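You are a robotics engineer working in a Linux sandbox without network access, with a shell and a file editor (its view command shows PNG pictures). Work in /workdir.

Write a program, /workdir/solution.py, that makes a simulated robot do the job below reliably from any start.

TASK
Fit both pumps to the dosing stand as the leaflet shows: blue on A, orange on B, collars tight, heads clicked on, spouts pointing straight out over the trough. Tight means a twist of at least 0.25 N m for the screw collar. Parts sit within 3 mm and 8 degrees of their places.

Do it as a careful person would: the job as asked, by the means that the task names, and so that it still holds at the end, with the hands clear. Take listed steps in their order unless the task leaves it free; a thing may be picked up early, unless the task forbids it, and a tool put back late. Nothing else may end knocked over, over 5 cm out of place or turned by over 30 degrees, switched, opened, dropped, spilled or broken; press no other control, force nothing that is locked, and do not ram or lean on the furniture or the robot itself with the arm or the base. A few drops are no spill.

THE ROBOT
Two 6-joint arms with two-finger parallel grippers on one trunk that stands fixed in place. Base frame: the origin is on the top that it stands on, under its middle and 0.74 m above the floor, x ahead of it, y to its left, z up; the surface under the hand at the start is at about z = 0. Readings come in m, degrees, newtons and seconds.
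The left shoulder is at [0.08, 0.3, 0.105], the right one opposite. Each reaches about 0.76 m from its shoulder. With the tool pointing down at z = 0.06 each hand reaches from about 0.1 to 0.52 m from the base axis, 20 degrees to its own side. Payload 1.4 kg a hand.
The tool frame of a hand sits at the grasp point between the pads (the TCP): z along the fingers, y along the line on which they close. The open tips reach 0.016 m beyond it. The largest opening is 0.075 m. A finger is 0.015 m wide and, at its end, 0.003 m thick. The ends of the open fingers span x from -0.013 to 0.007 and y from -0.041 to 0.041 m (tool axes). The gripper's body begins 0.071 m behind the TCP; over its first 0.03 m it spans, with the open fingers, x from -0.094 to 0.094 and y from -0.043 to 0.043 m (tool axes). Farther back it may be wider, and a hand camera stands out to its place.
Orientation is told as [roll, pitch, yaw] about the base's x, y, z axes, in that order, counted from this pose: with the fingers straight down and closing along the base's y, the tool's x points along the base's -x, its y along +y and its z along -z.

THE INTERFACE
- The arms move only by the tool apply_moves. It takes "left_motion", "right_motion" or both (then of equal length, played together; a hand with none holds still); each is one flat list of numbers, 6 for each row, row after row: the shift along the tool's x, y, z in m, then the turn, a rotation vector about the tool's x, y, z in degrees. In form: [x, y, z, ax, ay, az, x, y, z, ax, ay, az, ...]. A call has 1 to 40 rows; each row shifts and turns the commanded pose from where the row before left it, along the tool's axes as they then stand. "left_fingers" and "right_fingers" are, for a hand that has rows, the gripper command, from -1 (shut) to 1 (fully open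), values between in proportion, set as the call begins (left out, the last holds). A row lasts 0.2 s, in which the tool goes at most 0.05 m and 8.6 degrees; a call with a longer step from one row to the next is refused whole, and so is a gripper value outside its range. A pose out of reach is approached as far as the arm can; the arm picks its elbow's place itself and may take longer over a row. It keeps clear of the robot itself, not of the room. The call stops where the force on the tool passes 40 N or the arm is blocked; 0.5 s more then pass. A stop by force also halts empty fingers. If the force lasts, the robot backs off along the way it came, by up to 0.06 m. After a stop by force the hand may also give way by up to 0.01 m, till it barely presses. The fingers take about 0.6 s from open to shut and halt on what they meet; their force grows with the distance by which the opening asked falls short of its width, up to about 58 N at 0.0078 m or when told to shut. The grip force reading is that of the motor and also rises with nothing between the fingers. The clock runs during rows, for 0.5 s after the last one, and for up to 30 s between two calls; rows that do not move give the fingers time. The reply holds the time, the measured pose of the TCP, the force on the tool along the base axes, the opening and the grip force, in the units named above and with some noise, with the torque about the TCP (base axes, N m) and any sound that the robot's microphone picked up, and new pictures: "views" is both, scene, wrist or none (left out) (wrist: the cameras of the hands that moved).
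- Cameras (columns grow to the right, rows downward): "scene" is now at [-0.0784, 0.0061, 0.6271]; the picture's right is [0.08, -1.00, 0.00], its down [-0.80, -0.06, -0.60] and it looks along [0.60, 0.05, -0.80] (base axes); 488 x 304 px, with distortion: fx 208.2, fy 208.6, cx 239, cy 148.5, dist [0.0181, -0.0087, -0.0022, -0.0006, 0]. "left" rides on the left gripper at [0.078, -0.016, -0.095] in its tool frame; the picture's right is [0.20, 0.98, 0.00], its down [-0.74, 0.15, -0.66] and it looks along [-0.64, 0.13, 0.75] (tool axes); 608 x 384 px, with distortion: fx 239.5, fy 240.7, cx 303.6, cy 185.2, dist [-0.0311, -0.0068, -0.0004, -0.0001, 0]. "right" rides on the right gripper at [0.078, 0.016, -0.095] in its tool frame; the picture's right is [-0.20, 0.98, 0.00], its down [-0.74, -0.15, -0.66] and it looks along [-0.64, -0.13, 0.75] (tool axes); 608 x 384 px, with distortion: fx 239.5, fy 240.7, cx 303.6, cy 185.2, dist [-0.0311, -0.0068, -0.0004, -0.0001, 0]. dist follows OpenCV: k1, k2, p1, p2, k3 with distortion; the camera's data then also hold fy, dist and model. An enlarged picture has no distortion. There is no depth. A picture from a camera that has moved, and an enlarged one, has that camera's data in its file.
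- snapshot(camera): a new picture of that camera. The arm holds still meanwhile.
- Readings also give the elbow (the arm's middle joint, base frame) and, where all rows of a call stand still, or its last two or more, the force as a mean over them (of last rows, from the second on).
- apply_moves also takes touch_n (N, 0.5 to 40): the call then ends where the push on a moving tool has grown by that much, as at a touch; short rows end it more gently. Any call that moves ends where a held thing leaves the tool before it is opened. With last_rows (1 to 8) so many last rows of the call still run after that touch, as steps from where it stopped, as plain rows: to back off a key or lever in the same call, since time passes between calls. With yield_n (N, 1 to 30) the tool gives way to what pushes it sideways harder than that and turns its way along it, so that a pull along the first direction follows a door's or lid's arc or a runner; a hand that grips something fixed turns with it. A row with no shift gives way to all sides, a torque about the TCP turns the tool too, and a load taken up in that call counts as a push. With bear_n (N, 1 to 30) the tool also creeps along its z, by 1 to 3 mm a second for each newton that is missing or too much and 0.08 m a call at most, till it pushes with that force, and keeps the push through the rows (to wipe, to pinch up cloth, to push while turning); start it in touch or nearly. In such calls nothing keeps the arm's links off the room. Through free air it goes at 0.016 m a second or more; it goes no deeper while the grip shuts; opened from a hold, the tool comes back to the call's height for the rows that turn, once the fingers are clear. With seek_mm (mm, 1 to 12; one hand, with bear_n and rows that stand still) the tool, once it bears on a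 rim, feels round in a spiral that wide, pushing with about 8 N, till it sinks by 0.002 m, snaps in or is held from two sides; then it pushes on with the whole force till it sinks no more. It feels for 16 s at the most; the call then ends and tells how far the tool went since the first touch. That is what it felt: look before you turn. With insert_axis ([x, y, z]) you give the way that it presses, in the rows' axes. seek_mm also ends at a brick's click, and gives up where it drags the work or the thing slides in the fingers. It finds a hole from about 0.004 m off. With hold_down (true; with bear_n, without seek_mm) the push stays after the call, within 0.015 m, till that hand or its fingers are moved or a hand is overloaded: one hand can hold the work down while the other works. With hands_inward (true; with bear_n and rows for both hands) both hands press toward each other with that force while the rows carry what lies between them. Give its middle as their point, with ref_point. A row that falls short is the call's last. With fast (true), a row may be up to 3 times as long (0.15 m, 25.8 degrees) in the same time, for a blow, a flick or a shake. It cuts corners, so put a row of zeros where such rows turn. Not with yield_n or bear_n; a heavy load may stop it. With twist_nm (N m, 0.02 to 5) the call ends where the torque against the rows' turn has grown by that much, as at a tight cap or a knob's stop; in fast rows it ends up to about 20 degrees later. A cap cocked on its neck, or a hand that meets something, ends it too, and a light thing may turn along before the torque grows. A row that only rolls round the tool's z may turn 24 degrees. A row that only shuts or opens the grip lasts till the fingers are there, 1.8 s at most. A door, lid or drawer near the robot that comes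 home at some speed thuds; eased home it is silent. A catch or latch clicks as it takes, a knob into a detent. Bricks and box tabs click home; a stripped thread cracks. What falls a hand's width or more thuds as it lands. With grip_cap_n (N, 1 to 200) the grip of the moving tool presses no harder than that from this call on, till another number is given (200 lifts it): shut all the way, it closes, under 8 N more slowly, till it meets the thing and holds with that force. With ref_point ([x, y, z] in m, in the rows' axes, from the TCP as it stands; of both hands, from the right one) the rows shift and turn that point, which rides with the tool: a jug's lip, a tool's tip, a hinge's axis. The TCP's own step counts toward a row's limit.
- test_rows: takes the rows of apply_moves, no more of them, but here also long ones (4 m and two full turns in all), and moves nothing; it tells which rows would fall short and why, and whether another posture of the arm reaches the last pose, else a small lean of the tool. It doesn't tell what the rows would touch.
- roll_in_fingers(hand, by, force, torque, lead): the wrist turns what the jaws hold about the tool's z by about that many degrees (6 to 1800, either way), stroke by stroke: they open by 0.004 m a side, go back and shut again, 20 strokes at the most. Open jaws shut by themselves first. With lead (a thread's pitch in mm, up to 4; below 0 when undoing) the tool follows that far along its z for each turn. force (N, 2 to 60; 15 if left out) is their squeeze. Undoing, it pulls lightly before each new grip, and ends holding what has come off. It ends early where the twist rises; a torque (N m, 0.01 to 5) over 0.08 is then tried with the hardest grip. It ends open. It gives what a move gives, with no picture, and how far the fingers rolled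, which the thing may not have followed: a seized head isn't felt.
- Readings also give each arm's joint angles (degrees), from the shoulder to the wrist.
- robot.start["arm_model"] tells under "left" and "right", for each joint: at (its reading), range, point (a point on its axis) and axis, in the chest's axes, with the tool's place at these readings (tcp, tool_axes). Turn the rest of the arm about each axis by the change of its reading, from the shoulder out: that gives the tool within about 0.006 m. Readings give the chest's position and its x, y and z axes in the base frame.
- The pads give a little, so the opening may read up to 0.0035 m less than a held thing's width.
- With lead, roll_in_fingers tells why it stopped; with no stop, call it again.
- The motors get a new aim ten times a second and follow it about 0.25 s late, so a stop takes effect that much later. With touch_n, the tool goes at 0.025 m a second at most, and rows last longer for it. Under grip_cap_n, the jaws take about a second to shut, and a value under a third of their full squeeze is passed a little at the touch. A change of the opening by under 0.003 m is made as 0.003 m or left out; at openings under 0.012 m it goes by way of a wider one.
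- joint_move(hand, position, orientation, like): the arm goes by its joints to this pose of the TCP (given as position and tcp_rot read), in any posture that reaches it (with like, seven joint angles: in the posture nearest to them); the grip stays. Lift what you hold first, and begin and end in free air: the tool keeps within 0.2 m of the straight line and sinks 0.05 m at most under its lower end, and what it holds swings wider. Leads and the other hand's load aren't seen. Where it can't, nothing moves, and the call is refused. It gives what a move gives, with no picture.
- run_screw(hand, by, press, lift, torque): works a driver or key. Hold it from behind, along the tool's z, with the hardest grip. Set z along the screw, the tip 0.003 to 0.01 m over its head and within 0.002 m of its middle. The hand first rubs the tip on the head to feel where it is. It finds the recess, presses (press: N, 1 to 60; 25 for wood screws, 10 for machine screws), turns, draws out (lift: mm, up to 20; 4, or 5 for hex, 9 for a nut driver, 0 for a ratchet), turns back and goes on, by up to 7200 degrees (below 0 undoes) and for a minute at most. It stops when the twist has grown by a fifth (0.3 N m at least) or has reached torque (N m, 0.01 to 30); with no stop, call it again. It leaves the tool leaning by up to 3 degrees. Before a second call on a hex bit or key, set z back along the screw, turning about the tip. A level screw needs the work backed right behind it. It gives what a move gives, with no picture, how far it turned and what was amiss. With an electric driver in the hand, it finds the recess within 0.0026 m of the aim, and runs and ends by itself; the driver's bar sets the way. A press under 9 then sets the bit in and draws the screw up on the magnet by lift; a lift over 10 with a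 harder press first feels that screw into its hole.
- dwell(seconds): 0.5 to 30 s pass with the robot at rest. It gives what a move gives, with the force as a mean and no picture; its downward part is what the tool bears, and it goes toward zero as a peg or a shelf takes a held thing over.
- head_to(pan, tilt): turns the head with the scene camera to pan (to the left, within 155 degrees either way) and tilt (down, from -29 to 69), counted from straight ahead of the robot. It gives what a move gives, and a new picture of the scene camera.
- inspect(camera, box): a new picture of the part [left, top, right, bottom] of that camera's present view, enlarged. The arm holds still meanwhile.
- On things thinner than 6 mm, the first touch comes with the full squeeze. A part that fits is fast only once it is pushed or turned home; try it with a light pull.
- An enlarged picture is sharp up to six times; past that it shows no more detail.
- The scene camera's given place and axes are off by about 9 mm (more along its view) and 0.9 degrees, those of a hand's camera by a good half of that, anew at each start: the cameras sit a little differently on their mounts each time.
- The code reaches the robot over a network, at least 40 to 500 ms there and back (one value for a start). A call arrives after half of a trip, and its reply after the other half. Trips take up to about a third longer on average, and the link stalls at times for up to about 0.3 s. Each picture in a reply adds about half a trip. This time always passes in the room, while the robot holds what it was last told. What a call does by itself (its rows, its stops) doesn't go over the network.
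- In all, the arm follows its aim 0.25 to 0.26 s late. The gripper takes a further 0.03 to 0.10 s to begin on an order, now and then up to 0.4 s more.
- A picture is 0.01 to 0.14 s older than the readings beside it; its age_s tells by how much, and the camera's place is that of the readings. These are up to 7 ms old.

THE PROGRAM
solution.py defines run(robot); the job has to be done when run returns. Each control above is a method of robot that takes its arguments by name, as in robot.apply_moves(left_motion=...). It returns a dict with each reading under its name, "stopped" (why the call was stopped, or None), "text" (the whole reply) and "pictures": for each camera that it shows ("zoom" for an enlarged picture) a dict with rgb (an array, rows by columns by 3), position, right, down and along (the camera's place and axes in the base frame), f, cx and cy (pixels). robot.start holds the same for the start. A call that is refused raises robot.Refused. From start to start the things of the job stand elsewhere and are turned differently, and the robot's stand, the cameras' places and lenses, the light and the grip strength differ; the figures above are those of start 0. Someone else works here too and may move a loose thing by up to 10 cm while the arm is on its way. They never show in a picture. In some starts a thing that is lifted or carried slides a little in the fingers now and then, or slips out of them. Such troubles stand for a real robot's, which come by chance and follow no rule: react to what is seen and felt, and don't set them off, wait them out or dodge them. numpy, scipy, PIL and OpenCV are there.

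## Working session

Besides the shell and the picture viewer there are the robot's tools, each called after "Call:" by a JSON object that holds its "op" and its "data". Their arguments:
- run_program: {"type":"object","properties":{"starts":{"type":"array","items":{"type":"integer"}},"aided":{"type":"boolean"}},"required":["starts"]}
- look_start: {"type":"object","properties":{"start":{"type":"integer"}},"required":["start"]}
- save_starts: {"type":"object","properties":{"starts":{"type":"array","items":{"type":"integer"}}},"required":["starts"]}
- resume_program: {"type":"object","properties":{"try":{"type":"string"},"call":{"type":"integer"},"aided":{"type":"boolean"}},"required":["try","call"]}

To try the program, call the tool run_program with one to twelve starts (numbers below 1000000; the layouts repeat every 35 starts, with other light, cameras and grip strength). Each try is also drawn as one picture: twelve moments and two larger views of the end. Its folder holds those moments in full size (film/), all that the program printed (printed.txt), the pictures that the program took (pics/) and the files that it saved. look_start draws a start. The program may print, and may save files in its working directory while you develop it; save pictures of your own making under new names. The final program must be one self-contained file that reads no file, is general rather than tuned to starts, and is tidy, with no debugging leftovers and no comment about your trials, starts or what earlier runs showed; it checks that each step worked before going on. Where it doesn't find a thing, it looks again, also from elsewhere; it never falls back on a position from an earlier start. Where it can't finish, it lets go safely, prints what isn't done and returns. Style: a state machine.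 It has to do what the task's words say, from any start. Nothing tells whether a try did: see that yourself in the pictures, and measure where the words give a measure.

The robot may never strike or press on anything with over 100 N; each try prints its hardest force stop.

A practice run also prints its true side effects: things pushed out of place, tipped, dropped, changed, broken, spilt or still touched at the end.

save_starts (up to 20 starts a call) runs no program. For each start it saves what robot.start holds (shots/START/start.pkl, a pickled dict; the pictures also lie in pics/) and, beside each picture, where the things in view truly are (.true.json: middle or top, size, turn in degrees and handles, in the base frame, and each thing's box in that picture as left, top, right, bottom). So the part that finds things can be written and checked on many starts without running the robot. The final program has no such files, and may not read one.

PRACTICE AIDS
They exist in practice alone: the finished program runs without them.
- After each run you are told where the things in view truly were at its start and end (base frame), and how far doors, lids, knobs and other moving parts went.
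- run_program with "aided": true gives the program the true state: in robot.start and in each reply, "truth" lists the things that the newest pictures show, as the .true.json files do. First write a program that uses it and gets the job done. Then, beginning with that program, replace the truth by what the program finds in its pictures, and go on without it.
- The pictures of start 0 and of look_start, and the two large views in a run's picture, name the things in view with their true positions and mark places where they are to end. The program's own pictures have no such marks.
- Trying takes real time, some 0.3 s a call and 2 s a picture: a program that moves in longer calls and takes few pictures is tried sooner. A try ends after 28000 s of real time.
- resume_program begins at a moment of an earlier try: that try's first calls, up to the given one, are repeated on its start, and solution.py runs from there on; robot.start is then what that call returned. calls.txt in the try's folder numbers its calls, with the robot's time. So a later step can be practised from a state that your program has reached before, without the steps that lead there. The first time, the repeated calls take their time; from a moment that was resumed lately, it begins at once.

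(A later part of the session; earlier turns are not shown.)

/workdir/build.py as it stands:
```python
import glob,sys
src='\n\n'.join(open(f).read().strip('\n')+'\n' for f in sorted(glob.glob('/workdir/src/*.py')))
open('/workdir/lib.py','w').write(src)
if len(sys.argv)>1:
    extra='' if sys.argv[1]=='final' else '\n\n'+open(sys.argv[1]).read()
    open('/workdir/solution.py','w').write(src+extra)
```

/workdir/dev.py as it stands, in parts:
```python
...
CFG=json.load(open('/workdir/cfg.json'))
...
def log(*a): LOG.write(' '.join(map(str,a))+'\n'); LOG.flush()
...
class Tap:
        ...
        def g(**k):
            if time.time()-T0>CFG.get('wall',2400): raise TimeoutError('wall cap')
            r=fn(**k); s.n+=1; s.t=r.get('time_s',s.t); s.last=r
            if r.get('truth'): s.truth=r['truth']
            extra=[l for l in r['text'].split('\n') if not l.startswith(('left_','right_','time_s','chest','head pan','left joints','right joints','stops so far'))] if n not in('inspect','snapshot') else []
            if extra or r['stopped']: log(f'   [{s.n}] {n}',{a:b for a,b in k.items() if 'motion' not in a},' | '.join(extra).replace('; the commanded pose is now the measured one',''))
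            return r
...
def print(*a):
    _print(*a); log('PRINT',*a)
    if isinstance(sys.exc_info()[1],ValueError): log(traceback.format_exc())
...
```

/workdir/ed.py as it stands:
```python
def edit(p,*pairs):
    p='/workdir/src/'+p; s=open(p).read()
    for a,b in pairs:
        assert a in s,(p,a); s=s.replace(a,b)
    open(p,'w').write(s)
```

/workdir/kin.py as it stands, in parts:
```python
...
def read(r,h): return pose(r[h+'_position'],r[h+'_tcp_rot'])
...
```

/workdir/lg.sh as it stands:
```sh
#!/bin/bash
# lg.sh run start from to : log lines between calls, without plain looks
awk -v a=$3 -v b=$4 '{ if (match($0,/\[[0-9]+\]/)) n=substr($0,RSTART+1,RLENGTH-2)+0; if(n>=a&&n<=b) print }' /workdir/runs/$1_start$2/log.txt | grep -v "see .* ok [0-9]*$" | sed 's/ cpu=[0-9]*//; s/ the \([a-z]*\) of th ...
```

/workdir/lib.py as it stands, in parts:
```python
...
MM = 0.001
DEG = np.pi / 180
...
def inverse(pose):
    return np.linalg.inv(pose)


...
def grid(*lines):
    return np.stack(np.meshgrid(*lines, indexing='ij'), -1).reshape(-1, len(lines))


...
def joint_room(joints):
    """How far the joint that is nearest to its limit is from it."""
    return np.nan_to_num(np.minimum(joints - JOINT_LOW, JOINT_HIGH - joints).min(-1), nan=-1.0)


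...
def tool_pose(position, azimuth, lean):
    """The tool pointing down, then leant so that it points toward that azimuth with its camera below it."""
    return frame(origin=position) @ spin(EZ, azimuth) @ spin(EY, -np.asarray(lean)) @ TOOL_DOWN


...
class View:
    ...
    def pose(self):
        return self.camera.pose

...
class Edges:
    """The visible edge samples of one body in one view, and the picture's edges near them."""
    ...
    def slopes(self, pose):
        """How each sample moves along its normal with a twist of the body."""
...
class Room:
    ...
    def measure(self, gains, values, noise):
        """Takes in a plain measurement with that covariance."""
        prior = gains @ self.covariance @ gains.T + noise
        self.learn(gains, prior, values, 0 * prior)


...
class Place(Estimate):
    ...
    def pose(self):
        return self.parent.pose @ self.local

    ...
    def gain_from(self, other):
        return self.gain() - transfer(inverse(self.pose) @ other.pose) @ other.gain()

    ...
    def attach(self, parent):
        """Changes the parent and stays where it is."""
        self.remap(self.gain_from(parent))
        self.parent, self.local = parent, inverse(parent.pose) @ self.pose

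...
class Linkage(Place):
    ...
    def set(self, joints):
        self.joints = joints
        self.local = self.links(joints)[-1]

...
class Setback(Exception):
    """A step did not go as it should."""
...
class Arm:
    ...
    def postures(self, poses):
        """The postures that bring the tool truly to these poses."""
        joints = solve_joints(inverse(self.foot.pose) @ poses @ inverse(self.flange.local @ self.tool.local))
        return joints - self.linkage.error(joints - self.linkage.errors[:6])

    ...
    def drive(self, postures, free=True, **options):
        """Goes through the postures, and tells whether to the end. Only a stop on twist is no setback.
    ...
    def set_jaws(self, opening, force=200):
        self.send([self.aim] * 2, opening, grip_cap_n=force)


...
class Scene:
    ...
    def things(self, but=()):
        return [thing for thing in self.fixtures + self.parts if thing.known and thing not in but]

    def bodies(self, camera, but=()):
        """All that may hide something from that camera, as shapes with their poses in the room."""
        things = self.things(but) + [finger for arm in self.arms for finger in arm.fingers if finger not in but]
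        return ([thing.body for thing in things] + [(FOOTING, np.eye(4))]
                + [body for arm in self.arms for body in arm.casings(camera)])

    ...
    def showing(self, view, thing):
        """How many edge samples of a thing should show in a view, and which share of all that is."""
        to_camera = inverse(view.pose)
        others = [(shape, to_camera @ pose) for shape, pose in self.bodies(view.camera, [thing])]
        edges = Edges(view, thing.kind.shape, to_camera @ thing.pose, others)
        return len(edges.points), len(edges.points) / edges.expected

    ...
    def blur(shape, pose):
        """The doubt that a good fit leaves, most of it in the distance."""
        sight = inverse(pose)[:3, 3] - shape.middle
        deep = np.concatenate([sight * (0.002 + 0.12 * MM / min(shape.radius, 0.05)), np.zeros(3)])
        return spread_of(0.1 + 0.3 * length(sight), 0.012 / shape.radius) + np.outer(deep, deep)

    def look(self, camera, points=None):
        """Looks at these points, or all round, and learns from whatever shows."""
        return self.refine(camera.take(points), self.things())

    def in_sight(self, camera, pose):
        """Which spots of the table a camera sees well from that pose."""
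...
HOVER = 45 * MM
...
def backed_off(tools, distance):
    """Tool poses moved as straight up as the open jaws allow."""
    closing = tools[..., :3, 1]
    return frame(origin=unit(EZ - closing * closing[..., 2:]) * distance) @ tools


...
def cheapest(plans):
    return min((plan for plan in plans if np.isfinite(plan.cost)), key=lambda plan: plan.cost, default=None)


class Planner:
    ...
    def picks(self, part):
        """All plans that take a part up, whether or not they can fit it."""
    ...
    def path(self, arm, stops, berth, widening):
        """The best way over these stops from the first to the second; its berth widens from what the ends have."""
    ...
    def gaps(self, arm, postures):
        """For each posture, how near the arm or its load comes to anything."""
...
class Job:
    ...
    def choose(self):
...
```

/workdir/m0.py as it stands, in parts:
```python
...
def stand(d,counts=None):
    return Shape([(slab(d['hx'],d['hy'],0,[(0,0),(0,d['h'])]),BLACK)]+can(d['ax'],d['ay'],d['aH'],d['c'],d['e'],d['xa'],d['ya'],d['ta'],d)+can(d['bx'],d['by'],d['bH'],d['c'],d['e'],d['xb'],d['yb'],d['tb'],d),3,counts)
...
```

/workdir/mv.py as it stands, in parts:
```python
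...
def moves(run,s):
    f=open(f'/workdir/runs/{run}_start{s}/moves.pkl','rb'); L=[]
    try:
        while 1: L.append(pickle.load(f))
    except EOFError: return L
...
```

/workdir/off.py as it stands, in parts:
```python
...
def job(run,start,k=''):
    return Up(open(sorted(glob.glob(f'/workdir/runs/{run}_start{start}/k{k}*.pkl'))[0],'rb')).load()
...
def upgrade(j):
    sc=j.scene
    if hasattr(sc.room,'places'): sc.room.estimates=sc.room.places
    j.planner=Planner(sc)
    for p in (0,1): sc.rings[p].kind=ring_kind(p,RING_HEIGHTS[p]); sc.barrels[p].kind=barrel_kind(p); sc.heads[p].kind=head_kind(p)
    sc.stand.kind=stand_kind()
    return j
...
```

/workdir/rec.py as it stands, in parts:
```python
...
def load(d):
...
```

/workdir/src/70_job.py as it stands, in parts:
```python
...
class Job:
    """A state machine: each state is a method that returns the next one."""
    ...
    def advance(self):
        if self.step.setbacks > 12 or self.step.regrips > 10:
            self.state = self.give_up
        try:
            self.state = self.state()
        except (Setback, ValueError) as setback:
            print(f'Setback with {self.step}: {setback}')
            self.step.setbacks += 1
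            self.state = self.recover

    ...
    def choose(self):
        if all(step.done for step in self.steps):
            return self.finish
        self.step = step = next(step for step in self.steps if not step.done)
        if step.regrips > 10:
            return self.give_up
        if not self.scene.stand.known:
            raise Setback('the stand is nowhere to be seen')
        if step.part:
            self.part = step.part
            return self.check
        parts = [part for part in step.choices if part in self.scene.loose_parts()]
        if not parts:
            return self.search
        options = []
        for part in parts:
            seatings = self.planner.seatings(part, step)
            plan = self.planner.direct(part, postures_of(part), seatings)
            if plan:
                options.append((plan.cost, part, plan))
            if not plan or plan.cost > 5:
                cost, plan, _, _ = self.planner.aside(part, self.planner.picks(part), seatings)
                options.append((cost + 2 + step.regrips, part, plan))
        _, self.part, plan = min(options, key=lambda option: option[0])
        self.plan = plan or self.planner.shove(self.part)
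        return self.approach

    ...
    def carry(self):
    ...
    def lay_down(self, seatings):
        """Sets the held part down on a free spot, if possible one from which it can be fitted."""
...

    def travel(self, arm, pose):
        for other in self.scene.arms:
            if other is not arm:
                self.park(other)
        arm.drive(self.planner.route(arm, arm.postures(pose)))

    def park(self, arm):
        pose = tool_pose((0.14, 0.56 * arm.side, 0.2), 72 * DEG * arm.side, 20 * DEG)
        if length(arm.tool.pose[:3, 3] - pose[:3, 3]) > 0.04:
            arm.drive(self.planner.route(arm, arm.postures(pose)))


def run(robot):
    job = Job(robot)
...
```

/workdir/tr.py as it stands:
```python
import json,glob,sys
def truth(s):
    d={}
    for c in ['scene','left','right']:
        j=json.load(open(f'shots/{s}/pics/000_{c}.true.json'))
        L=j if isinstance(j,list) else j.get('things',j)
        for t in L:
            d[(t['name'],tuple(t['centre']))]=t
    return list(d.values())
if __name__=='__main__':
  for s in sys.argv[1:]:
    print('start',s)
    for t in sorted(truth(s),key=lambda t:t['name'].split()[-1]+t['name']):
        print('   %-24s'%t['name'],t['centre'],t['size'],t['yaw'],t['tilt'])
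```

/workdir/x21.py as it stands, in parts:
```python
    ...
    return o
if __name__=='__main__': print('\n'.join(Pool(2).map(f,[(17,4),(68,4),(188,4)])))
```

```bash
cd /workdir && cat > x22.py <<'E'
import re,glob,numpy as np
R=[]
for f in sorted(glob.glob('runs/02[134]_start*/log.txt')):
    L=open(f).read().split('\n'); k=0
    for i,l in enumerate(L):
        if l.startswith('   plan'):
            k+=1
            for m in L[i+1:i+4]:
                if ' see ' in m:
                    v=re.findall(r'\[([-\d. ]+)\]',m)[1:]
                    R.append((max([np.linalg.norm(np.array(x.split(),float)[:3]) for x in v],default=0),f.split('/')[1],k,m.split()[0])); break
e=np.array([r[0] for r in R]); print(len(e),np.percentile(e,[50,75,90,95,99]).round(1)); print([(round(r[0]),)+r[1:] for r in sorted(R)[::-1][:14]])
E
python3 x22.py; cat src/40_belief.py
```

```text
191 [ 1.2  3.2  6.3  7.8 12.8]
[(14, '024_start19', 2, '[162]'), (13, '023_start13', 3, '[97]'), (13, '024_start16', 1, '[32]'), (11, '023_start6', 2, '[66]'), (10, '021_start10', 1, '[33]'), (9, '023_start2', 2, '[67]'), (9, '021_start15', 1, '[31]'), (8, '021_start4', 4, '[129]'), (8, '021_start1', 1, '[31]'), (8, '024_start43', 1, '[31]'), (8, '021_start15', 2, '[66]'), (7, '024_start48', 1, '[33]'), (7, '024_start16', 3, '[83]'), (7, '021_start4', 1, '[34]')]
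# ---------------------------------------------------------------- where everything is believed to be

def spread_of(millimetres, degrees):
    """The covariance of a twist with these deviations (one number, or one for each axis)."""
    return np.diag(np.concatenate([np.ones(3) * millimetres * MM, np.ones(3) * degrees * DEG]) ** 2)


class Room:
    """The base frame. It keeps one Kalman filter over all that is estimated in it."""

    pose = np.eye(4)

    def __init__(self):
        self.room = self
        self.covariance = np.zeros((0, 0))
        self.estimates = []

    def gain(self):
        return np.zeros((6, len(self.covariance)))

    def join(self, estimate, covariance):
        start = len(self.covariance)
        self.covariance = block_diag(self.covariance, covariance)
        self.estimates.append(estimate)
        return slice(start, len(self.covariance))

    def learn(self, gains, prior, values, posterior):
        """Takes in a measurement of the numbers that these gains give, told as its prior and posterior."""
        weights = self.covariance @ gains.T @ inverse(prior)
        covariance = self.covariance - weights @ (prior - posterior) @ weights.T
        self.covariance = (covariance + covariance.T) / 2
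        change = weights @ values
        for estimate in self.estimates:
            estimate.correct(change[estimate.span])

    def measure(self, gains, values, noise):
        """Takes in a plain measurement with that covariance."""
        prior = gains @ self.covariance @ gains.T + noise
        self.learn(gains, prior, values, 0 * prior)


class Estimate:
    """Some of the filter's numbers."""

    def __init__(self, room, covariance, values=None):
        self.room, self.values = room, values
        self.span = room.join(self, covariance)

    def correct(self, change):
        self.values = self.values + change

    def loosen(self, covariance, kept=1.0):
        """Adds doubt, and keeps only that share of the old one."""
        self.room.covariance[self.span] *= kept
        self.room.covariance[:, self.span] *= kept
        self.room.covariance[self.span, self.span] += covariance


class Place(Estimate):
    """A frame whose pose on its parent is uncertain."""

    def __init__(self, parent, local, covariance):
        super().__init__(parent.room, covariance)
        self.parent, self.local = parent, local

    @property
    def pose(self):
        return self.parent.pose @ self.local

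    def own_gain(self):
        return np.eye(6)

    def gain(self):
        """How this frame twists with each number of the filter."""
        gain = transfer(inverse(self.local)) @ self.parent.gain()
        gain[:, self.span] += self.own_gain()
        return gain

    def gain_from(self, other):
        return self.gain() - transfer(inverse(self.pose) @ other.pose) @ other.gain()

    def correct(self, change):
        self.local = self.local @ nudge(change)

    def put(self, parent, local, covariance):
        self.parent, self.local = parent, local
        self.loosen(covariance, 0.0)

    def remap(self, gain):
        mapping = np.eye(len(self.room.covariance))
        mapping[self.span] = gain
        self.room.covariance = mapping @ self.room.covariance @ mapping.T

    def attach(self, parent):
        """Changes the parent and stays where it is."""
        self.remap(self.gain_from(parent))
        self.parent, self.local = parent, inverse(parent.pose) @ self.pose

    def reframe(self, change):
        """Moves the frame on a body that looks the same afterwards."""
        self.remap(transfer(inverse(change)) @ self.gain_from(self.parent))
        self.local = self.local @ change


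class Linkage(Place):
    """An arm from foot to tool. Each joint is off its reading by a fixed angle and by its sag."""

    def __init__(self, foot):
        super().__init__(foot, np.eye(4), np.diag([0.03] * 6 + [0.001, 0.005, 0.005, 0.02, 0.02, 0.001]) ** 2)
        self.errors = np.zeros(12)
        self.joints = np.zeros(6)

    def error(self, joints):
        return self.errors[:6] + self.errors[6:] * weight_torques(joints)

    def links(self, joints):
        return link_poses(joints + self.error(joints))

    def set(self, joints):
        self.joints = joints
        self.local = self.links(joints)[-1]

    def own_gain(self):
        slopes = joint_slopes(self.links(self.joints))
        return np.hstack([slopes, slopes * weight_torques(self.joints)])

    def correct(self, change):
        self.errors = self.errors + change
        self.set(self.joints)


class Lag:
    """Learns how far an arm's joints come to rest from their command.

    Friction holds them back, the more the greater their load; some bias comes and goes with the posture;
    and the pose that the robot has as its aim is known only roughly after a stop.
    """

    BIAS = np.eye(6) * (0.2 * DEG) ** 2

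    def __init__(self, aim):
        self.room = Room()
        self.friction = Estimate(self.room, np.diag(np.repeat([0.05, 0.02], 6) * DEG) ** 2, JOINT_FRICTION.ravel())
        self.bias = Estimate(self.room, self.BIAS, np.zeros(6))
        self.aim = Place(self.room, aim, spread_of(0.7, 0.1))

    def at(self, postures, ways):
        """The lag in postures that each joint comes to going that way: -1, 0 or 1."""
        idle, loaded = self.friction.values.reshape(2, 6)
        return ways * (idle + loaded * np.abs(weight_torques(postures))) + self.bias.values

    def leave(self, distance):
        kept = np.exp(-distance)
        self.bias.values = self.bias.values * kept
        self.bias.loosen(self.BIAS * (1.01 - kept ** 2), kept)

    def learn(self, posture, ways, shortfall):
        gains = np.hstack([np.diag(ways), np.diag(ways * np.abs(weight_torques(posture))), np.eye(6),
                           -np.linalg.pinv(joint_slopes(link_poses(posture)))])
        self.room.measure(gains, np.clip(shortfall, -0.8 * DEG, 0.8 * DEG),
                          np.diag(np.where(ways, 0.15, 0.25) * DEG) ** 2)


class Thing(Place):
    """Something that can be seen. It counts only while it is known where it is."""

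    def __init__(self, parent, kind, name):
        super().__init__(parent, np.eye(4), spread_of(0.01, 0.01))
        self.kind, self.name = kind, name
        self.known = False

    @property
    def body(self):
        return self.kind.shape, self.pose

    @property
    def corners(self):
        return carry(self.pose, self.kind.cloud)

    def play(self, millimetres, degrees):
        """The covariance of a move by about this much; a round part's turn about its axis doesn't count."""
        return spread_of(millimetres, np.multiply(degrees, (1, 1, not self.kind.round)))

    @contextlib.contextmanager
    def supposed(self, pose):
        """For trying things out: meanwhile it lies so."""
        local, self.local = self.local, inverse(self.parent.pose) @ pose
        try:
            yield
        finally:
            self.local = local
```

```bash
cd /workdir && cat > x19.py <<'E'
from off import *
np.set_printoptions(precision=1,suppress=True,linewidth=200)
def doubt(sc,arm,q,ref):
    old=arm.joints; arm.linkage.set(q); g=arm.tool.gain_from(ref)[:3]; arm.linkage.set(old)
    return np.sqrt(np.trace(g@sc.room.covariance@g.T))*1000
for run,s,k in (('024',19,'159'),('024',16,'0'),('021',10,'0'),('021',15,'0'),('024',43,'0'),('024',17,'0')):
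    j=job(run,s,k); sc=j.scene; j.planner=Planner(sc); j.choose(); p=j.plan; q=p.arm.postures(backed_off(p.pose@p.tool,HOVER))
    M=[]; f=open(f'runs/{run}_start{s}/moves.pkl','rb')
    try:
        while 1: M.append(pickle.load(f))
    except EOFError: pass
    sees=[int(m[1]) for l in open(f'runs/{run}_start{s}/log.txt') if (m:=re.match(r'\s+\[(\d+)\] see '+p.arm.name,l))][:2]
    print(s,p.arm.name,'doubt %.1f'%doubt(sc,p.arm,q,j.part),'stand %.1f'%doubt(sc,p.arm,q,sc.stand),(q/DEG).round(),[([m[5] for m in M if m[0]==p.arm.name and m[1]<=n][-1]/DEG).round() for n in sees])
E
python3 x19.py
```

```text
Traceback (most recent call last):
  File "/workdir/x19.py", line 13, in <module>
    print(s,p.arm.name,'doubt %.1f'%doubt(sc,p.arm,q,j.part),'stand %.1f'%doubt(sc,p.arm,q,sc.stand),(q/DEG).round(),[([m[5] for m in M if m[0]==p.arm.name and m[1]<=n][-1]/DEG).round() for n in sees])
                                                                                                                       ~~~~~~~~~~~~~~~~~~~~~~~~~~~~~~~~~~~~~~~~~~~~~~~~~^^^^
IndexError: list index out of range
```

```bash
cd /workdir && sed -i 's/l))\]\[:2\]/l))][1:3]/' x19.py && python3 x19.py
```

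```text
19 right doubt 15.0 stand 12.2 [ 10.  36.  76.  68.  15. -51.] [array([ 5., -1., 91., 76., 20., 53.]), array([ -7.,  -0.,  91.,  76., -18., -50.])]
16 left doubt 9.0 stand 6.2 [-13.  42.  60.  75. -27. -39.] [array([-62.,  20.,  58.,  78.,   1.,   1.]), array([-11., -25., 109.,  74.,  -7., -20.])]
10 left doubt 9.4 stand 7.5 [ -5. -15. 135.  24.  -0.  70.] [array([ -7., -23., 107.,  79., -19., -49.]), array([-63.,  19.,  57.,  76.,   2.,   1.])]
15 left doubt 9.9 stand 6.1 [-34.  34.  71.  76.   2. -66.] [array([-35., -14.,  93.,  78., -10., -23.]), array([-61.,  16.,  61.,  76.,  -1.,   4.])]
43 left doubt 8.7 stand 7.1 [ 10.  12. 107.  73. -12.  41.] [array([ 22., -23., 108.,  79., -19., -49.]), array([-60.,  17.,  59.,  76.,   2.,  -1.])]
17 left doubt 7.9 stand 3.7 [-16. -17. 130.  44. -12. -25.] [array([ -8., -23., 107.,  79., -20., -49.]), array([-59.,  21.,  55.,  79., -15., -27.])]
```

```bash
cd /workdir && cat > x19.py <<'E'
from off import *
from multiprocessing import Pool
np.set_printoptions(precision=1,suppress=True,linewidth=200)
def doubt(sc,arm,q,ref):
    old=arm.joints; arm.linkage.set(q); g=arm.tool.gain_from(ref)[:3]; arm.linkage.set(old)
    return np.sqrt(np.trace(g@sc.room.covariance@g.T))*1000
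def cands(pl,arm):
    x, y, z, azimuth, lean = grid([0.15, 0.25, 0.35, 0.45], np.arange(-0.05, 0.5, 0.1), [0.19, 0.23],np.arange(-150, 151, 30) * DEG, np.array([-10, 10, 25]) * DEG).T
    poses = tool_pose(np.stack([x, y * arm.side, z], 1), azimuth, lean)
    poses = poses[joint_room(arm.postures(poses)) > 8 * DEG]; q = arm.postures(poses)
    return poses[(pl.gaps(arm, q) > 35 * MM) & (np.abs(q[:, 4]) < 30 * DEG)]
def fake(sc,arm,q):
    old=arm.joints; arm.linkage.set(q); v=arm.camera.lens
    for t in sc.things():
        n,share=sc.showing(v,t)
        if n>=25:
            P=inverse(v.pose)@t.pose; e=Edges(v,t.kind.shape,P,[(s,inverse(v.pose)@p) for s,p in sc.bodies(v.camera,[t])]); S=e.slopes(P)
            I=S.T@S*.7/(.5+len(S)/150)+np.eye(6)*1e-3
            sc.room.measure(t.gain_from(arm.camera),np.zeros(6),inverse(I)+sc.blur(t.kind.shape,P))
    arm.linkage.set(old)
def f(a):
    run,s=a; out=[]
    for mode,n in (('none',0),('cov',1),('doubt',1),('both',1),('both',2)):
        j=upgrade(job(run,s,'0')); sc=j.scene; pl=j.planner
        if mode=='none':
            H=[]
            for k in range(8):
                st=j.steps[k]; part=st.choices[k%2 if len(st.choices)>1 else 0]
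                p=cheapest(pl.picks(part)) if part.known else None
                if p and k<4: H.append((sc.arms.index(p.arm),p.arm.postures(backed_off(p.pose@p.tool,HOVER)),sc.parts.index(part)))
        for arm in sc.arms:
            P=cands(pl,arm); seen=[sc.in_sight(arm.camera,p@arm.camera.local) for p in P] if n else 0
            for _ in range(n):
                c=np.array([sc.unseen[x].sum() for x in seen]); d=np.array([doubt(sc,arm,q,sc.stand) for q in arm.postures(P)])
                i=np.argmax({'cov':c,'doubt':d,'both':c*d**2}[mode]); fake(sc,arm,arm.postures(P[i])); sc.unseen[seen[i]]*=.1
        out.append([[doubt(sc,sc.arms[a],q,r) for r in (sc.parts[p],sc.boards[a])] for a,q,p in H])
    return np.array(out)
if __name__=='__main__':
    R=np.concatenate(Pool(2).map(f,[('024',s) for s in (8,13,16,17,19,43)]+[('023',s) for s in (2,6,7,12)]),1)
    print(R.mean(1).T,R.max(1).T)
E
time python3 x19.py
```

```text
[[6.6 5.6 6.6 5.9 5. ]
 [5.4 4.3 5.4 4.6 3.6]] [[11.5 11.4 11.5 11.4  9.8]
 [ 9.2  9.2  9.2  9.2  8. ]]
real	0m46.713s
user	1m10.751s
sys	0m6.275s
```

```bash
cd /workdir && python3 - <<'E'
from ed import edit
edit('70_job.py',('''    def travel(self, arm, pose):
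        for other in self.scene.arms:
            if other is not arm:
                self.park(other)
        arm.drive(self.planner.route(arm, arm.postures(pose)))
''','''    def travel(self, arm, pose):
        """Takes the tool to that pose. An empty hand stops to get its bearings before it enters close quarters."""
        for other in self.scene.arms:
            if other is not arm:
                self.park(other)
        route = self.planner.route(arm, arm.postures(pose))
        roomy = np.flatnonzero(self.planner.gaps(arm, route) > 18 * MM)
        if not arm.load and len(roomy) and roomy[-1] < len(route) - 1:
            arm.drive(route[:roomy[-1] + 1])
            self.scene.look(arm.camera)
            route = self.planner.route(arm, arm.postures(pose))
        arm.drive(route)
'''),
('''        if self.step.setbacks > 12 or self.step.regrips > 10:''','''        if max(self.step.setbacks, self.step.regrips, self.step.searches) > 12:'''),
('''        if step.regrips > 10:
            return self.give_up
''',''))
E
git status 2>/dev/null | head -1; grep -n "searches" src/70_job.py; diff <(sed -n '/def search(self)/,/def choose/p' src_old3/70_job.py) <(sed -n '/def search(self)/,/def choose/p' src/70_job.py); grep -n "searches" src_old3/70_job.py; python3 - <<'E'
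import sys; sys.path.insert(0,'/workdir')
from tr import truth
print(truth(0)[1])
E
```

```text
29:        self.setbacks = self.regrips = self.searches = self.turned = 0
58:        if max(self.step.setbacks, self.step.regrips, self.step.searches) > 12:
82:        step.searches += 1
83:        if step.searches % 5:
29:        self.setbacks = self.regrips = self.searches = self.turned = 0
80:        step.searches += 1
81:        if step.searches % 5:
{'name': 'blue pump barrel', 'centre': [0.485, 0.128, 0.014], 'size': [0.033, 0.033, 0.157], 'yaw': -41.0, 'tilt': 83, 'foot_top_z': [-0.018, 0.045], 'box': [655, 76, 668, 137]}
```

```bash
cd /workdir && python3 - <<'E'
from ed import edit
edit('70_job.py',('max(self.step.setbacks, self.step.regrips, self.step.searches) > 12','max(self.step.setbacks, self.step.regrips) > 12'))
E
cat > p_drop.py <<'E'
# dev only: opens the fingers somewhere along carries to exercise recovery
RNG=np.random.default_rng(int(os.getcwd().split('start')[-1].split('_')[0])+CFG.get('seed',0))
DROPS={}; PENDING=[]
def true_of(job,part):
    r=job.scene.camera.robot; r.snapshot(camera='scene'); w=part.name.split()
    T=[t for t in r.truth if all(x in t['name'] for x in w)]
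    return [((carry(inverse(job.scene.stand.pose),np.array(t['centre']))*1000).round().astype(int).tolist(),t.get('tilt',0)) for t in T]
_travel=Job.travel
def travel(self,arm,pose):
    st=self.step
    if arm.load and self.state.__name__=='carry':
        if PENDING: log('RECOVERED',PENDING.pop(),'setbacks',st.setbacks,'searches',st.searches,'regrips',st.regrips)
        st.setbacks=st.searches=st.regrips=0; st.doubted=set()
        if DROPS.get(st,0)<CFG['drops'][st.name]:
            DROPS[st]=DROPS.get(st,0)+1
            for o in self.scene.arms:
                if o is not arm: self.park(o)
            route=self.planner.route(arm,arm.postures(pose)); n=max(1,int(np.ceil(len(route)*RNG.uniform(CFG.get('late',.3),1))))
            arm.drive(route[:n]); arm.set_jaws(arm.opening+8*MM); arm.set_jaws(0,30)
            PENDING.append(f'{arm.robot.n} {st.name} {n}/{len(route)} {true_of(self,arm.load)}')
            raise Setback('DROP '+PENDING[-1])
        if st.name!='barrel' and not CFG.get('fit'):
            self.lay_down([]); skip(self); raise Setback('next')
    _travel(self,arm,pose)
def skip(self):
    self.step.done=True; self.step.part=None
    if self.step.name=='collar':
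        for s in self.steps: s.choices=[c for c in s.choices if c is not self.part]
def give_up(self):
    log('FAILED',PENDING.pop() if PENDING else self.step); skip(self); self.step.setbacks=self.step.regrips=self.step.searches=0
    if self.arm.load: self.arm.set_jaws(0.07); self.arm.load.attach(self.scene.room); self.arm.load.known=False; self.arm.load=None
    return self.recover
_advance=Job.advance
def advance(self):
    if self.step.setbacks>4 or self.step.regrips>4 or self.step.searches>6: self.state=self.give_up
    _advance(self)
def finish(self): return None
Job.travel=travel; Job.give_up=give_up; Job.advance=advance; Job.finish=finish
_print=lambda *a:None
E
python3 build.py dev.py; echo '{"keep":["choose","recover"],"patch":"p_drop.py","drops":{"barrel":2,"collar":2,"ring":2,"head":2},"wall":2700}' > cfg.json
```

```text
(no output)
```

Call:
{"op": "run_program", "data": {"starts": [35,36,38,39,44,45,50], "aided": true}}

```text
start 35: the program ran to its end; ended at 735 s after 424 calls; force stops 0; side effects: dp collar a is still touched; picture: runs/026_start35/film.png
truly, at the start (base frame, m): dosing stand middle [0.237, -0.02, 0.057], turned 2.0 degrees; blue pump barrel middle [0.485, 0.128, 0.014], turned -41.0 degrees; blue stroke ring middle [0.278, -0.339, 0.014], turned 139.0 degrees; orange pump barrel middle [0.409, -0.241, 0.022], turned 143.0 degrees; orange stroke ring middle [0.355, 0.351, 0.013], turned 5.0 degrees; screw collar middle [0.336, 0.135, 0.018], turned -13.0 degrees; blue pump head middle [0.223, 0.206, 0.017], turned -137.0 degrees; screw collar middle [0.26, -0.163, 0.016], turned 165.0 degrees; orange pump head middle [0.373, -0.311, 0.022], turned -89.0 degrees; second pump parts board middle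 [0.34, -0.265, 0.055], turned -90.0 degrees; first pump parts board middle [0.34, 0.225, 0.055], turned -90.0 degrees; pump leaflet middle [0.6, -0.085, 0.133], turned -86.0 degrees
truly, at the end (base frame, m): dosing stand middle [0.237, -0.02, 0.057], turned 2.0 degrees; blue pump barrel middle [0.18, 0.008, 0.094], turned 9.0 degrees; blue stroke ring middle [0.278, -0.339, 0.014], turned 139.0 degrees; orange pump barrel middle [0.3, 0.012, 0.095], turned 139.0 degrees; screw collar middle [0.306, 0.204, 0.076], turned -170.0 degrees; blue pump head middle [0.213, 0.204, 0.015], turned -149.0 degrees; screw collar middle [0.18, 0.008, 0.111], turned 95.0 degrees; orange pump head middle [0.373, -0.311, 0.022], turned -88.0 degrees; first pump parts board middle [0.34, 0.225, 0.055], turned -90.0 degrees; second pump parts board middle [0.34, -0.265, 0.055], turned -90.0 degrees; pump leaflet middle [0.6, -0.085, 0.133], turned -86.0 degrees

start 36: the program ran to its end; ended at 920 s after 584 calls; force stops 0; side effects: dp ring b is still touched; picture: runs/026_start36/film.png
truly, at the start (base frame, m): dosing stand middle [0.233, 0.037, 0.057], turned 0.0 degrees; blue pump barrel middle [0.288, 0.245, 0.022], turned 100.0 degrees; blue stroke ring middle [0.271, -0.185, 0.014], turned 48.0 degrees; orange pump barrel middle [0.339, -0.217, 0.022], turned -130.0 degrees; orange stroke ring middle [0.276, 0.327, 0.022], turned -133.0 degrees; screw collar middle [0.207, 0.198, 0.018], turned -47.0 degrees; blue pump head middle [0.386, 0.321, 0.022], turned 175.0 degrees; screw collar middle [0.217, -0.149, 0.018], turned 88.0 degrees; orange pump head middle [0.247, -0.338, 0.017], turned -10.0 degrees; first pump parts board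 middle [0.29, 0.275, 0.055], turned -90.0 degrees; second pump parts board middle [0.29, -0.216, 0.055], turned -91.0 degrees; pump leaflet middle [0.574, 0.032, 0.133], turned -76.0 degrees
truly, at the end (base frame, m): dosing stand middle [0.233, 0.037, 0.057], turned 0.0 degrees; blue pump barrel middle [0.178, 0.067, 0.095], turned -80.0 degrees; blue stroke ring middle [0.269, 0.005, 0.017], turned -167.0 degrees; orange pump barrel middle [0.297, 0.067, 0.095], turned 47.0 degrees; orange stroke ring middle [0.42, 0.1, 0.058], turned -36.0 degrees; screw collar middle [0.287, -0.073, 0.01], turned -124.0 degrees; blue pump head middle [0.386, 0.321, 0.022], turned 175.0 degrees; screw collar middle [0.194, -0.018, 0.027], turned -121.0 degrees; orange pump head middle [0.247, -0.338, 0.017], turned -10.0 degrees; pump leaflet middle [0.574, 0.032, 0.133], turned -76.0 degrees; first pump parts board middle [0.29, 0.275, 0.055], turned -90.0 degrees; second pump parts board middle [0.291, -0.217, 0.055], turned -91.0 degrees

start 38: the program ran to its end; ended at 895 s after 434 calls; force stops 0; side effects: dp collar b is still touched; picture: runs/026_start38/film.png
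truly, at the start (base frame, m): dosing stand middle [0.309, 0.039, 0.057], turned -9.0 degrees; blue pump barrel middle [0.267, 0.242, 0.022], turned 163.0 degrees; blue stroke ring middle [0.359, -0.209, 0.014], turned 176.0 degrees; orange pump barrel middle [0.235, -0.305, 0.019], turned -77.0 degrees; orange stroke ring middle [0.27, 0.359, 0.022], turned 98.0 degrees; screw collar middle [0.331, 0.225, 0.018], turned 179.0 degrees; blue pump head middle [0.436, 0.257, 0.022], turned -172.0 degrees; screw collar middle [0.253, -0.169, 0.018], turned 116.0 degrees; orange pump head middle [0.396, -0.29, 0.022], turned -126.0 degrees; first pump parts board middle [0.342, 0.282, 0.055], turned -89.0 degrees; second pump parts board middle [0.34, -0.215, 0.055], turned -90.0 degrees; pump leaflet middle [0.587, 0.087, 0.133], turned -89.0 degrees
truly, at the end (base frame, m): dosing stand middle [0.309, 0.039, 0.057], turned -9.0 degrees; blue pump barrel middle [0.259, 0.077, 0.094], turned 71.0 degrees; blue stroke ring middle [0.359, -0.209, 0.014], turned 176.0 degrees; orange pump barrel middle [0.376, 0.059, 0.095], turned 105.0 degrees; orange stroke ring middle [0.27, 0.359, 0.022], turned 98.0 degrees; screw collar middle [0.259, 0.077, 0.111], turned 135.0 degrees; blue pump head middle [0.426, 0.258, 0.022], turned -179.0 degrees; screw collar middle [0.324, 0.32, 0.076], turned -13.0 degrees; orange pump head middle [0.396, -0.29, 0.022], turned -126.0 degrees; first pump parts board middle [0.342, 0.282, 0.055], turned -89.0 degrees; pump leaflet middle [0.588, 0.087, 0.133], turned -89.0 degrees

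start 39: the program ran to its end; ended at 2024 s after 1028 calls; force stops 0; side effects: dp head b is still touched; picture: runs/026_start39/film.png
truly, at the start (base frame, m): dosing stand middle [0.306, -0.005, 0.057], turned -157.0 degrees; blue pump barrel middle [0.414, 0.145, 0.024], turned 141.0 degrees; blue stroke ring middle [0.448, -0.331, 0.014], turned -92.0 degrees; orange pump barrel middle [0.352, -0.178, 0.022], turned 95.0 degrees; orange stroke ring middle [0.468, 0.26, 0.013], turned -90.0 degrees; screw collar middle [0.23, 0.171, 0.016], turned -77.0 degrees; blue pump head middle [0.29, 0.317, 0.022], turned 113.0 degrees; screw collar middle [0.235, -0.227, 0.017], turned 38.0 degrees; orange pump head middle [0.379, -0.295, 0.022], turned -152.0 degrees; second pump parts board middle [0.345, -0.26, 0.055], turned -81.0 degrees; first pump parts board middle [0.34, 0.225, 0.055], turned -90.0 degrees; pump leaflet middle [0.602, -0.014, 0.133], turned -90.0 degrees
truly, at the end (base frame, m): dosing stand middle [0.306, -0.005, 0.057], turned -157.0 degrees; blue pump barrel middle [0.167, -0.602, 0.014], turned -162.0 degrees; blue stroke ring middle [0.43, -0.398, 0.006], turned -76.0 degrees; orange pump barrel middle [0.258, -0.058, 0.095], turned -165.0 degrees; orange stroke ring middle [0.292, 0.089, 0.013], turned -93.0 degrees; screw collar middle [0.42, -0.681, 0.01], turned 8.0 degrees; blue pump head middle [0.317, 0.288, 0.022], turned 120.0 degrees; screw collar middle [0.188, -0.16, 0.01], turned 4.0 degrees; orange pump head middle [0.391, -0.427, 0.057], turned 163.0 degrees; second pump parts board middle [0.345, -0.26, 0.055], turned -81.0 degrees; first pump parts board middle [0.34, 0.225, 0.055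], turned -90.0 degrees

start 44: the program ran to its end; ended at 1484 s after 890 calls; force stops 0; side effects: dp head b is still touched; picture: runs/026_start44/film.png
truly, at the start (base frame, m): dosing stand middle [0.319, -0.065, 0.057], turned 28.0 degrees; blue pump barrel middle [0.418, 0.125, 0.09], turned -61.0 degrees; blue stroke ring middle [0.25, -0.403, 0.013], turned -63.0 degrees; orange pump barrel middle [0.379, -0.295, 0.022], turned 33.0 degrees; orange stroke ring middle [0.317, 0.22, 0.022], turned 38.0 degrees; screw collar middle [0.29, 0.13, 0.018], turned -90.0 degrees; blue pump head middle [0.398, 0.213, 0.022], turned -23.0 degrees; screw collar middle [0.254, -0.266, 0.018], turned -89.0 degrees; orange pump head middle [0.354, -0.436, 0.016], turned 19.0 degrees; second pump parts board middle [0.347, -0.313, 0.055], turned -95.0 degrees; first pump parts board middle [0.34, 0.175, 0.055], turned -90.0 degrees; pump leaflet middle [0.619, -0.035, 0.133], turned -93.0 degrees
truly, at the end (base frame, m): dosing stand middle [0.319, -0.065, 0.057], turned 28.0 degrees; blue pump barrel middle [0.257, -0.066, 0.095], turned -40.0 degrees; orange pump barrel middle [0.36, -0.009, 0.095], turned -175.0 degrees; orange stroke ring middle [0.333, 0.014, 0.112], turned -3.0 degrees; screw collar middle [0.241, 0.017, 0.01], turned -9.0 degrees; blue pump head middle [0.237, -0.118, 0.112], turned -149.0 degrees; screw collar middle [0.3, -0.214, 0.018], turned 106.0 degrees; orange pump head middle [0.413, -0.159, 0.056], turned -40.0 degrees; second pump parts board middle [0.347, -0.313, 0.055], turned -95.0 degrees; pump leaflet middle [0.62, -0.035, 0.133], turned -93.0 degrees; first pump parts board middle [0.34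, 0.175, 0.055], turned -90.0 degrees

start 45: the program ran to its end; ended at 1034 s after 651 calls; force stops 0; side effects: dp ring a is still touched; picture: runs/026_start45/film.png
truly, at the start (base frame, m): dosing stand middle [0.262, -0.027, 0.057], turned -4.0 degrees; blue pump barrel middle [0.418, 0.27, 0.022], turned -32.0 degrees; blue stroke ring middle [0.307, -0.282, 0.014], turned -128.0 degrees; orange pump barrel middle [0.354, -0.229, 0.022], turned 30.0 degrees; orange stroke ring middle [0.388, 0.344, 0.013], turned 179.0 degrees; screw collar middle [0.298, 0.162, 0.018], turned -127.0 degrees; blue pump head middle [0.288, 0.301, 0.022], turned 170.0 degrees; screw collar middle [0.266, -0.37, 0.016], turned -164.0 degrees; orange pump head middle [0.423, -0.321, 0.022], turned -6.0 degrees; second pump parts board middle [0.34, -0.265, 0.055], turned -90.0 degrees; first pump parts board middle [0.34, 0.225, 0.055], turned -90.0 degrees; pump leaflet middle [0.603, 0.03, 0.133], turned -85.0 degrees
truly, at the end (base frame, m): dosing stand middle [0.262, -0.027, 0.057], turned -4.0 degrees; blue stroke ring middle [0.137, -0.161, 0.052], turned -76.0 degrees; orange pump barrel middle [0.355, -0.057, 0.086], turned -165.0 degrees; screw collar middle [0.316, 0.004, 0.118], turned 126.0 degrees; screw collar middle [0.253, -0.443, 0.01], turned -143.0 degrees; orange pump head middle [0.423, -0.321, 0.022], turned -6.0 degrees; second pump parts board middle [0.34, -0.265, 0.055], turned -90.0 degrees; first pump parts board middle [0.34, 0.225, 0.055], turned -90.0 degrees

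start 50: the program ran to its end; ended at 459 s after 214 calls; force stops 0; side effects: dp collar b is still touched; picture: runs/026_start50/film.png
truly, at the start (base frame, m): dosing stand middle [0.278, -0.031, 0.057], turned -162.0 degrees; blue pump barrel middle [0.427, 0.166, 0.022], turned -15.0 degrees; blue stroke ring middle [0.245, -0.362, 0.014], turned -76.0 degrees; orange pump barrel middle [0.419, -0.236, 0.022], turned 0.0 degrees; orange stroke ring middle [0.361, 0.35, 0.013], turned -170.0 degrees; screw collar middle [0.275, 0.141, 0.018], turned 95.0 degrees; blue pump head middle [0.294, 0.281, 0.022], turned -176.0 degrees; screw collar middle [0.231, -0.295, 0.018], turned 122.0 degrees; orange pump head middle [0.386, -0.395, 0.012], turned 36.0 degrees; second pump parts board middle [0.325, -0.27, 0.055], turned -86.0 degrees; first pump parts board middle [0.33, 0.225, 0.055], turned -84.0 degrees; pump leaflet middle [0.618, 0.034, 0.133], turned -97.0 degrees
truly, at the end (base frame, m): dosing stand middle [0.278, -0.031, 0.057], turned -162.0 degrees; blue pump barrel middle [0.341, -0.043, 0.095], turned 35.0 degrees; blue stroke ring middle [0.245, -0.362, 0.014], turned -76.0 degrees; orange pump barrel middle [0.226, -0.08, 0.095], turned 118.0 degrees; orange stroke ring middle [0.361, 0.35, 0.013], turned -170.0 degrees; screw collar middle [0.327, 0.029, 0.025], turned 32.0 degrees; blue pump head middle [0.294, 0.281, 0.022], turned -176.0 degrees; screw collar middle [0.296, -0.045, 0.176], turned -116.0 degrees; orange pump head middle [0.386, -0.395, 0.012], turned 36.0 degrees; second pump parts board middle [0.325, -0.27, 0.055], turned -86.0 degrees; first pump parts board middle [0.33, 0.225, 0.055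], turned -84.0 degrees; pump leaflet middle [0.618, 0.034, 0.133], turned -97.0 degrees
```

```bash
cd /workdir; for d in runs/026_*; do echo "== ${d##*start} $(tail -1 $d/log.txt)"; grep -h "^RECOVERED\|^FAILED\|CRASH" $d/log.txt | sed 's/RECOVERED/ok/; s/setbacks/sb/; s/searches/se/; s/regrips/rg/' | cut -c1-140; done; grep -B12 CRASH runs/026_start50/log.txt | cut -c1-150
```

```text
== 35 end 424 735.2 wall 1197
ok 58 barrel 19/34 [([57, -104, 20], 94)] sb 1 se 0 rg 1
ok 103 barrel 23/36 [([-32, 111, 15], 87)] sb 4 se 0 rg 0
ok 193 barrel 31/32 [([65, 35, 95], 0)] sb 0 se 0 rg 0
ok 218 collar 25/25 [([105, 157, 18], 0), ([-55, 35, 120], 0)] sb 1 se 0 rg 0
ok 342 collar 8/20 [([46, 134, 24], 90), ([-55, 35, 111], 0)] sb 1 se 0 rg 0
ok 366 collar 9/28 [([168, 97, 24], 90), ([-54, 35, 111], 0)] sb 2 se 0 rg 1
PRINT CRASH RecursionError('maximum recursion depth exceeded')
== 36 end 584 919.3 wall 1389
ok 69 barrel 17/38 [([193, 3, 14], 83)] sb 2 se 0 rg 0
ok 116 barrel 18/30 [([-119, -106, 18], 95)] sb 1 se 0 rg 0
ok 206 barrel 30/32 [([167, 188, 20], 78)] sb 1 se 0 rg 0
ok 231 barrel 19/31 [([148, 56, 14], 83)] sb 1 se 1 rg 0
ok 293 collar 19/24 [([-20, 159, 18], 0), ([-34, -57, 27], 165)] sb 1 se 0 rg 0
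FAILED 320 collar 24/36 [([-100, 155, 10], 180), ([-34, -57, 27], 165)]
FAILED the collar of the orange pump
FAILED 466 ring 19/28 [([41, -36, 17], 180)]
ok 529 ring 25/27 [([143, 161, 22], 180)] sb 1 se 0 rg 0
ok 556 ring 14/28 [([191, 58, 14], 180)] sb 1 se 1 rg 0
PRINT CRASH RecursionError('maximum recursion depth exceeded')
== 38 end 434 894.0 wall 1311
ok 43 barrel 21/32 [([-197, 40, 14], 83)] sb 1 se 0 rg 0
ok 73 barrel 14/29 [([-241, 17, 14], 83)] sb 1 se 0 rg 0
ok 153 barrel 18/22 [([69, -4, 177], 1)] sb 1 se 0 rg 0
ok 181 barrel 29/38 [([120, 231, 15], 83)] sb 1 se 0 rg 0
ok 251 collar 18/18 [([-66, 29, 120], 0), ([-33, -215, 18], 0)] sb 0 se 0 rg 0
ok 363 collar 10/30 [([-66, 29, 111], 0), ([27, -133, 14], 11)] sb 1 se 0 rg 0
ok 390 collar 18/20 [([-67, 29, 111], 0), ([107, -106, 10], 180)] sb 1 se 0 rg 1
PRINT CRASH RecursionError('maximum recursion depth exceeded')
== 39 end 1028 2023.2 wall 2550
FAILED 49 barrel 20/30 [([83, 150, 20], 101)]
ok 160 barrel 24/35 [([-14, 92, 14], 83)] sb 1 se 0 rg 0
ok 187 barrel 14/34 [([-116, 168, 14], 83)] sb 1 se 0 rg 0
ok 274 collar 24/46 [([-194, 366, 10], 180), ([183, 128, 10], 0)] sb 1 se 0 rg 1
FAILED 324 collar 17/24 [([141, 670, 9], 0), ([183, 128, 10], 0)]
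FAILED the collar of the orange pump
FAILED the ring of the blue pump
FAILED 668 ring 26/30 [([-29, -91, 13], 90)]
FAILED the head of the blue pump
ok 860 head 12/29 [([-104, 109, 14], 180)] sb 2 se 0 rg 3
ok 975 head 16/33 [([-50, 124, 12], 83)] sb 1 se 1 rg 1
PRINT CRASH RecursionError('maximum recursion depth exceeded')
== 44 end 890 1483.4 wall 2039
ok 80 barrel 15/37 [([194, 69, 14], 83)] sb 1 se 0 rg 1
ok 133 barrel 17/34 [([-144, 171, 14], 83)] sb 1 se 0 rg 0
ok 202 barrel 20/33 [([175, -80, 14], 83)] sb 1 se 0 rg 0
ok 233 barrel 35/35 [([72, 35, 95], 0)] sb 0 se 0 rg 0
ok 257 collar 8/18 [([75, 190, 18], 0), ([-75, -63, 29], 0)] sb 2 se 0 rg 0
FAILED 296 collar 22/24 [([-12, 66, 108], 180), ([-75, -63, 29], 0)]
FAILED the collar of the orange pump
ok 420 ring 16/37 [([-92, -153, 14], 0)] sb 1 se 0 rg 0
FAILED 450 ring 12/22 [([-31, -32, 17], 180)]
FAILED 529 ring 19/24 [([57, 70, 112], 0)]
ok 637 head 30/40 [([7, 77, 15], 3)] sb 1 se 0 rg 0
FAILED 670 head 25/25 [([-87, -2, 112], 180)]
ok 760 head 20/34 [([-13, -184, 23], 180)] sb 1 se 0 rg 2
ok 829 head 28/29 [([83, -91, 21], 83)] sb 2 se 0 rg 1
PRINT CRASH RecursionError('maximum recursion depth exceeded')
== 45 end 651 1034.0 wall 1517
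ok 44 barrel 22/30 [([5, -85, 28], 101)] sb 1 se 0 rg 0
FAILED 69 barrel 27/39 [([8, 34, 112], 83)]
FAILED 174 barrel 31/37 [([92, -28, 86], 21)]
FAILED the collar of the blue pump
ok 366 collar 18/20 [([70, 33, 118], 30), ([8, -418, 9], 0)] sb 2 se 0 rg 0
FAILED 406 collar 10/14 [([50, 31, 119], 30), ([8, -418, 9], 0)]
ok 504 ring 22/25 [([268, -269, 13], 90)] sb 2 se 0 rg 2
ok 581 ring 30/34 [([119, -124, 13], 90)] sb 1 se 0 rg 2
PRINT CRASH RecursionError('maximum recursion depth exceeded')
== 50 end 214 457.9 wall 691
ok 45 barrel 23/26 [([-57, 33, 95], 0)] sb 0 se 0 rg 0
ok 72 barrel 31/34 [([63, 34, 95], 0)] sb 1 se 4 rg 0
ok 113 barrel 2/2 [([63, 33, 95], 0)] sb 0 se 0 rg 0
ok 140 collar 21/21 [([-54, -161, 18], 0), ([-53, 32, 157], 60)] sb 3 se 0 rg 0
ok 190 collar 8/17 [([-67, -39, 25], 10), ([-52, 32, 157], 60)] sb 1 se 0 rg 0
PRINT CRASH RecursionError('maximum recursion depth exceeded')
                                    ~~~~^^^^^^^^^^^^^
  File "solution.py", line 39, in spin
    across = np.cross(np.eye(3), axis)
    a = moveaxis(a, axisa, -1)
    source = normalize_axis_tuple(source, a.ndim, 'source')
    axis = tuple(normalize_axis_index(ax, ndim, argname) for ax in axis)
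                ^^^^^^^^^^^^^^^^^^^^^^^^^^^^^^^^^^^^^^^^^^^^^^^^^^^^^^^^
RecursionError: maximum recursion depth exceeded

PRINT CRASH RecursionError('maximum recursion depth exceeded')
```

```bash
cd /workdir && sed -i "s/            self.lay_down(\[\]); skip(self)/            self.state=self.set_aside; self.lay_down([]); skip(self)/" p_drop.py; ./lg.sh 026 39 49 125 150 | grep -v "CHOOSE\|REVIEW\|RECOVER\|felt" | head -50; echo; ./lg.sh 026 39 668 740 150 | grep "PRINT\|plan" | head -20; rm -f v/a.png; ls runs/026_start36/o4[67]*
```

```text
 retraced orange barrel [4.2 -12.4 -7.8 -14.3 -3.7 1.3]
[60] t=156 APPROACH blue barrel w 10.1 F [1.4 0.1 1. ]
 plan right cost 2.3 at [0. 0. -66.] lean 96
 [63] see right f240 ok 6 MISS ['collar'] blue barrel[2.5 -0.5 -4.1 1.1 -0.8]
PRINT Setback with blue barrel: not found where expected: collar
 [71] see scene f520 ok 11 MISS ['collar']
 [71] see scene f519 ok 7 MISS ['collar']
[73] t=186 APPROACH blue barrel w 27.3 F [1.5 -1.8 -0.6]
 plan right cost 2.5 at [0. 0. -66.] lean 96
 [76] see right f240 ok 8 blue barrel[2.4 2. -0.2 -0. 0.3]
[78] t=207 GRASP blue barrel w 17.2 F [0. 0.3 2.4]
[83] t=214 LIFT blue barrel ps [-102.3 141.9 -97.5 130.9 -37.9 96.5] w 7.0 F [2. 0.5 0.4]
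 [84] apply_moves {} stopped in row 6 (right hand): the held thing left the tool
PRINT Setback with blue barrel: stopped in row 6 (right hand): the held thing left the tool; the commanded pose is now the measured one
[94] t=227 APPROACH blue barrel w 10.1 F [0.5 4.9 -5.2]
 plan right cost 2.8 at [0. 0. -66.] lean 96
[99] t=247 GRASP blue barrel w 17.2 F [1.1 0.4 3.2]
[103] t=253 LIFT blue barrel ps [-91.9 157.7 -97.4 105.9 -76.5 82.9] w 6.6 F [-0.4 -0.1 0.9]
 [105] see right f463 ok 1 blue barrel[-0.7 0.9 2.2 -1.2 -1.9]
[105] t=255 CARRY blue barrel ps [-91.2 158.1 -54.7 106.9 -77.3 80.1] w 6.6 F [-1. -0.8 -3.5]
[105] t=255 SET_ASIDE blue barrel ps [-91.2 158.1 -54.7 106.9 -77.3 80.1] w 6.6 F [-1. -0.8 -3.5]
PRINT Setback with blue barrel: there is no room to set it down
 [115] see right f494 ok 1 blue barrel[1.5 -0. -4.3 -0.8 -0.1]
[115] t=269 CARRY blue barrel ps [-491. 420.5 93.7 15.4 -77.6 10.7] w 6.6 F [0.1 3.8 -2.8]
[115] t=269 SET_ASIDE blue barrel ps [-491. 420.5 93.7 15.4 -77.6 10.7] w 6.6 F [0.1 3.8 -2.8]
PRINT Setback with blue barrel: there is no room to set it down
FAILED 49 barrel 20/30 [([83, 150, 20], 101)]
 [116] apply_moves {'grip_cap_n': 200, 'right_fingers': 0.8666666666666669} heard: thud
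[125] t=280 APPROACH orange barrel w 74.9 F [0.7 0.6 -0.4]
 plan right cost 4.5 at [0. 0. -24.] lean 128

 plan left cost 0.9 at [0. 0. 18.5] lean 40
PRINT Setback with orange ring: not found where expected: orange ring
 plan left cost 1.1 at [0. 0. 18.5] lean 48
PRINT Setback with orange ring: not found where expected: orange ring
 plan left cost 1.5 at [0. 0. 18.5] lean 64
PRINT Setback with orange ring: not found where expected: orange ring
 plan left cost 1.8 at [0. 0. 18.5] lean 48
PRINT Setback with orange ring: not found where expected: orange ring
 plan left cost 0.1 at [0. 0. 20.] lean 16
runs/026_start36/o463.jpg
runs/026_start36/o470.jpg
runs/026_start36/o472.jpg
runs/026_start36/o475.jpg
runs/026_start36/o476.jpg
runs/026_start36/o477.jpg
```

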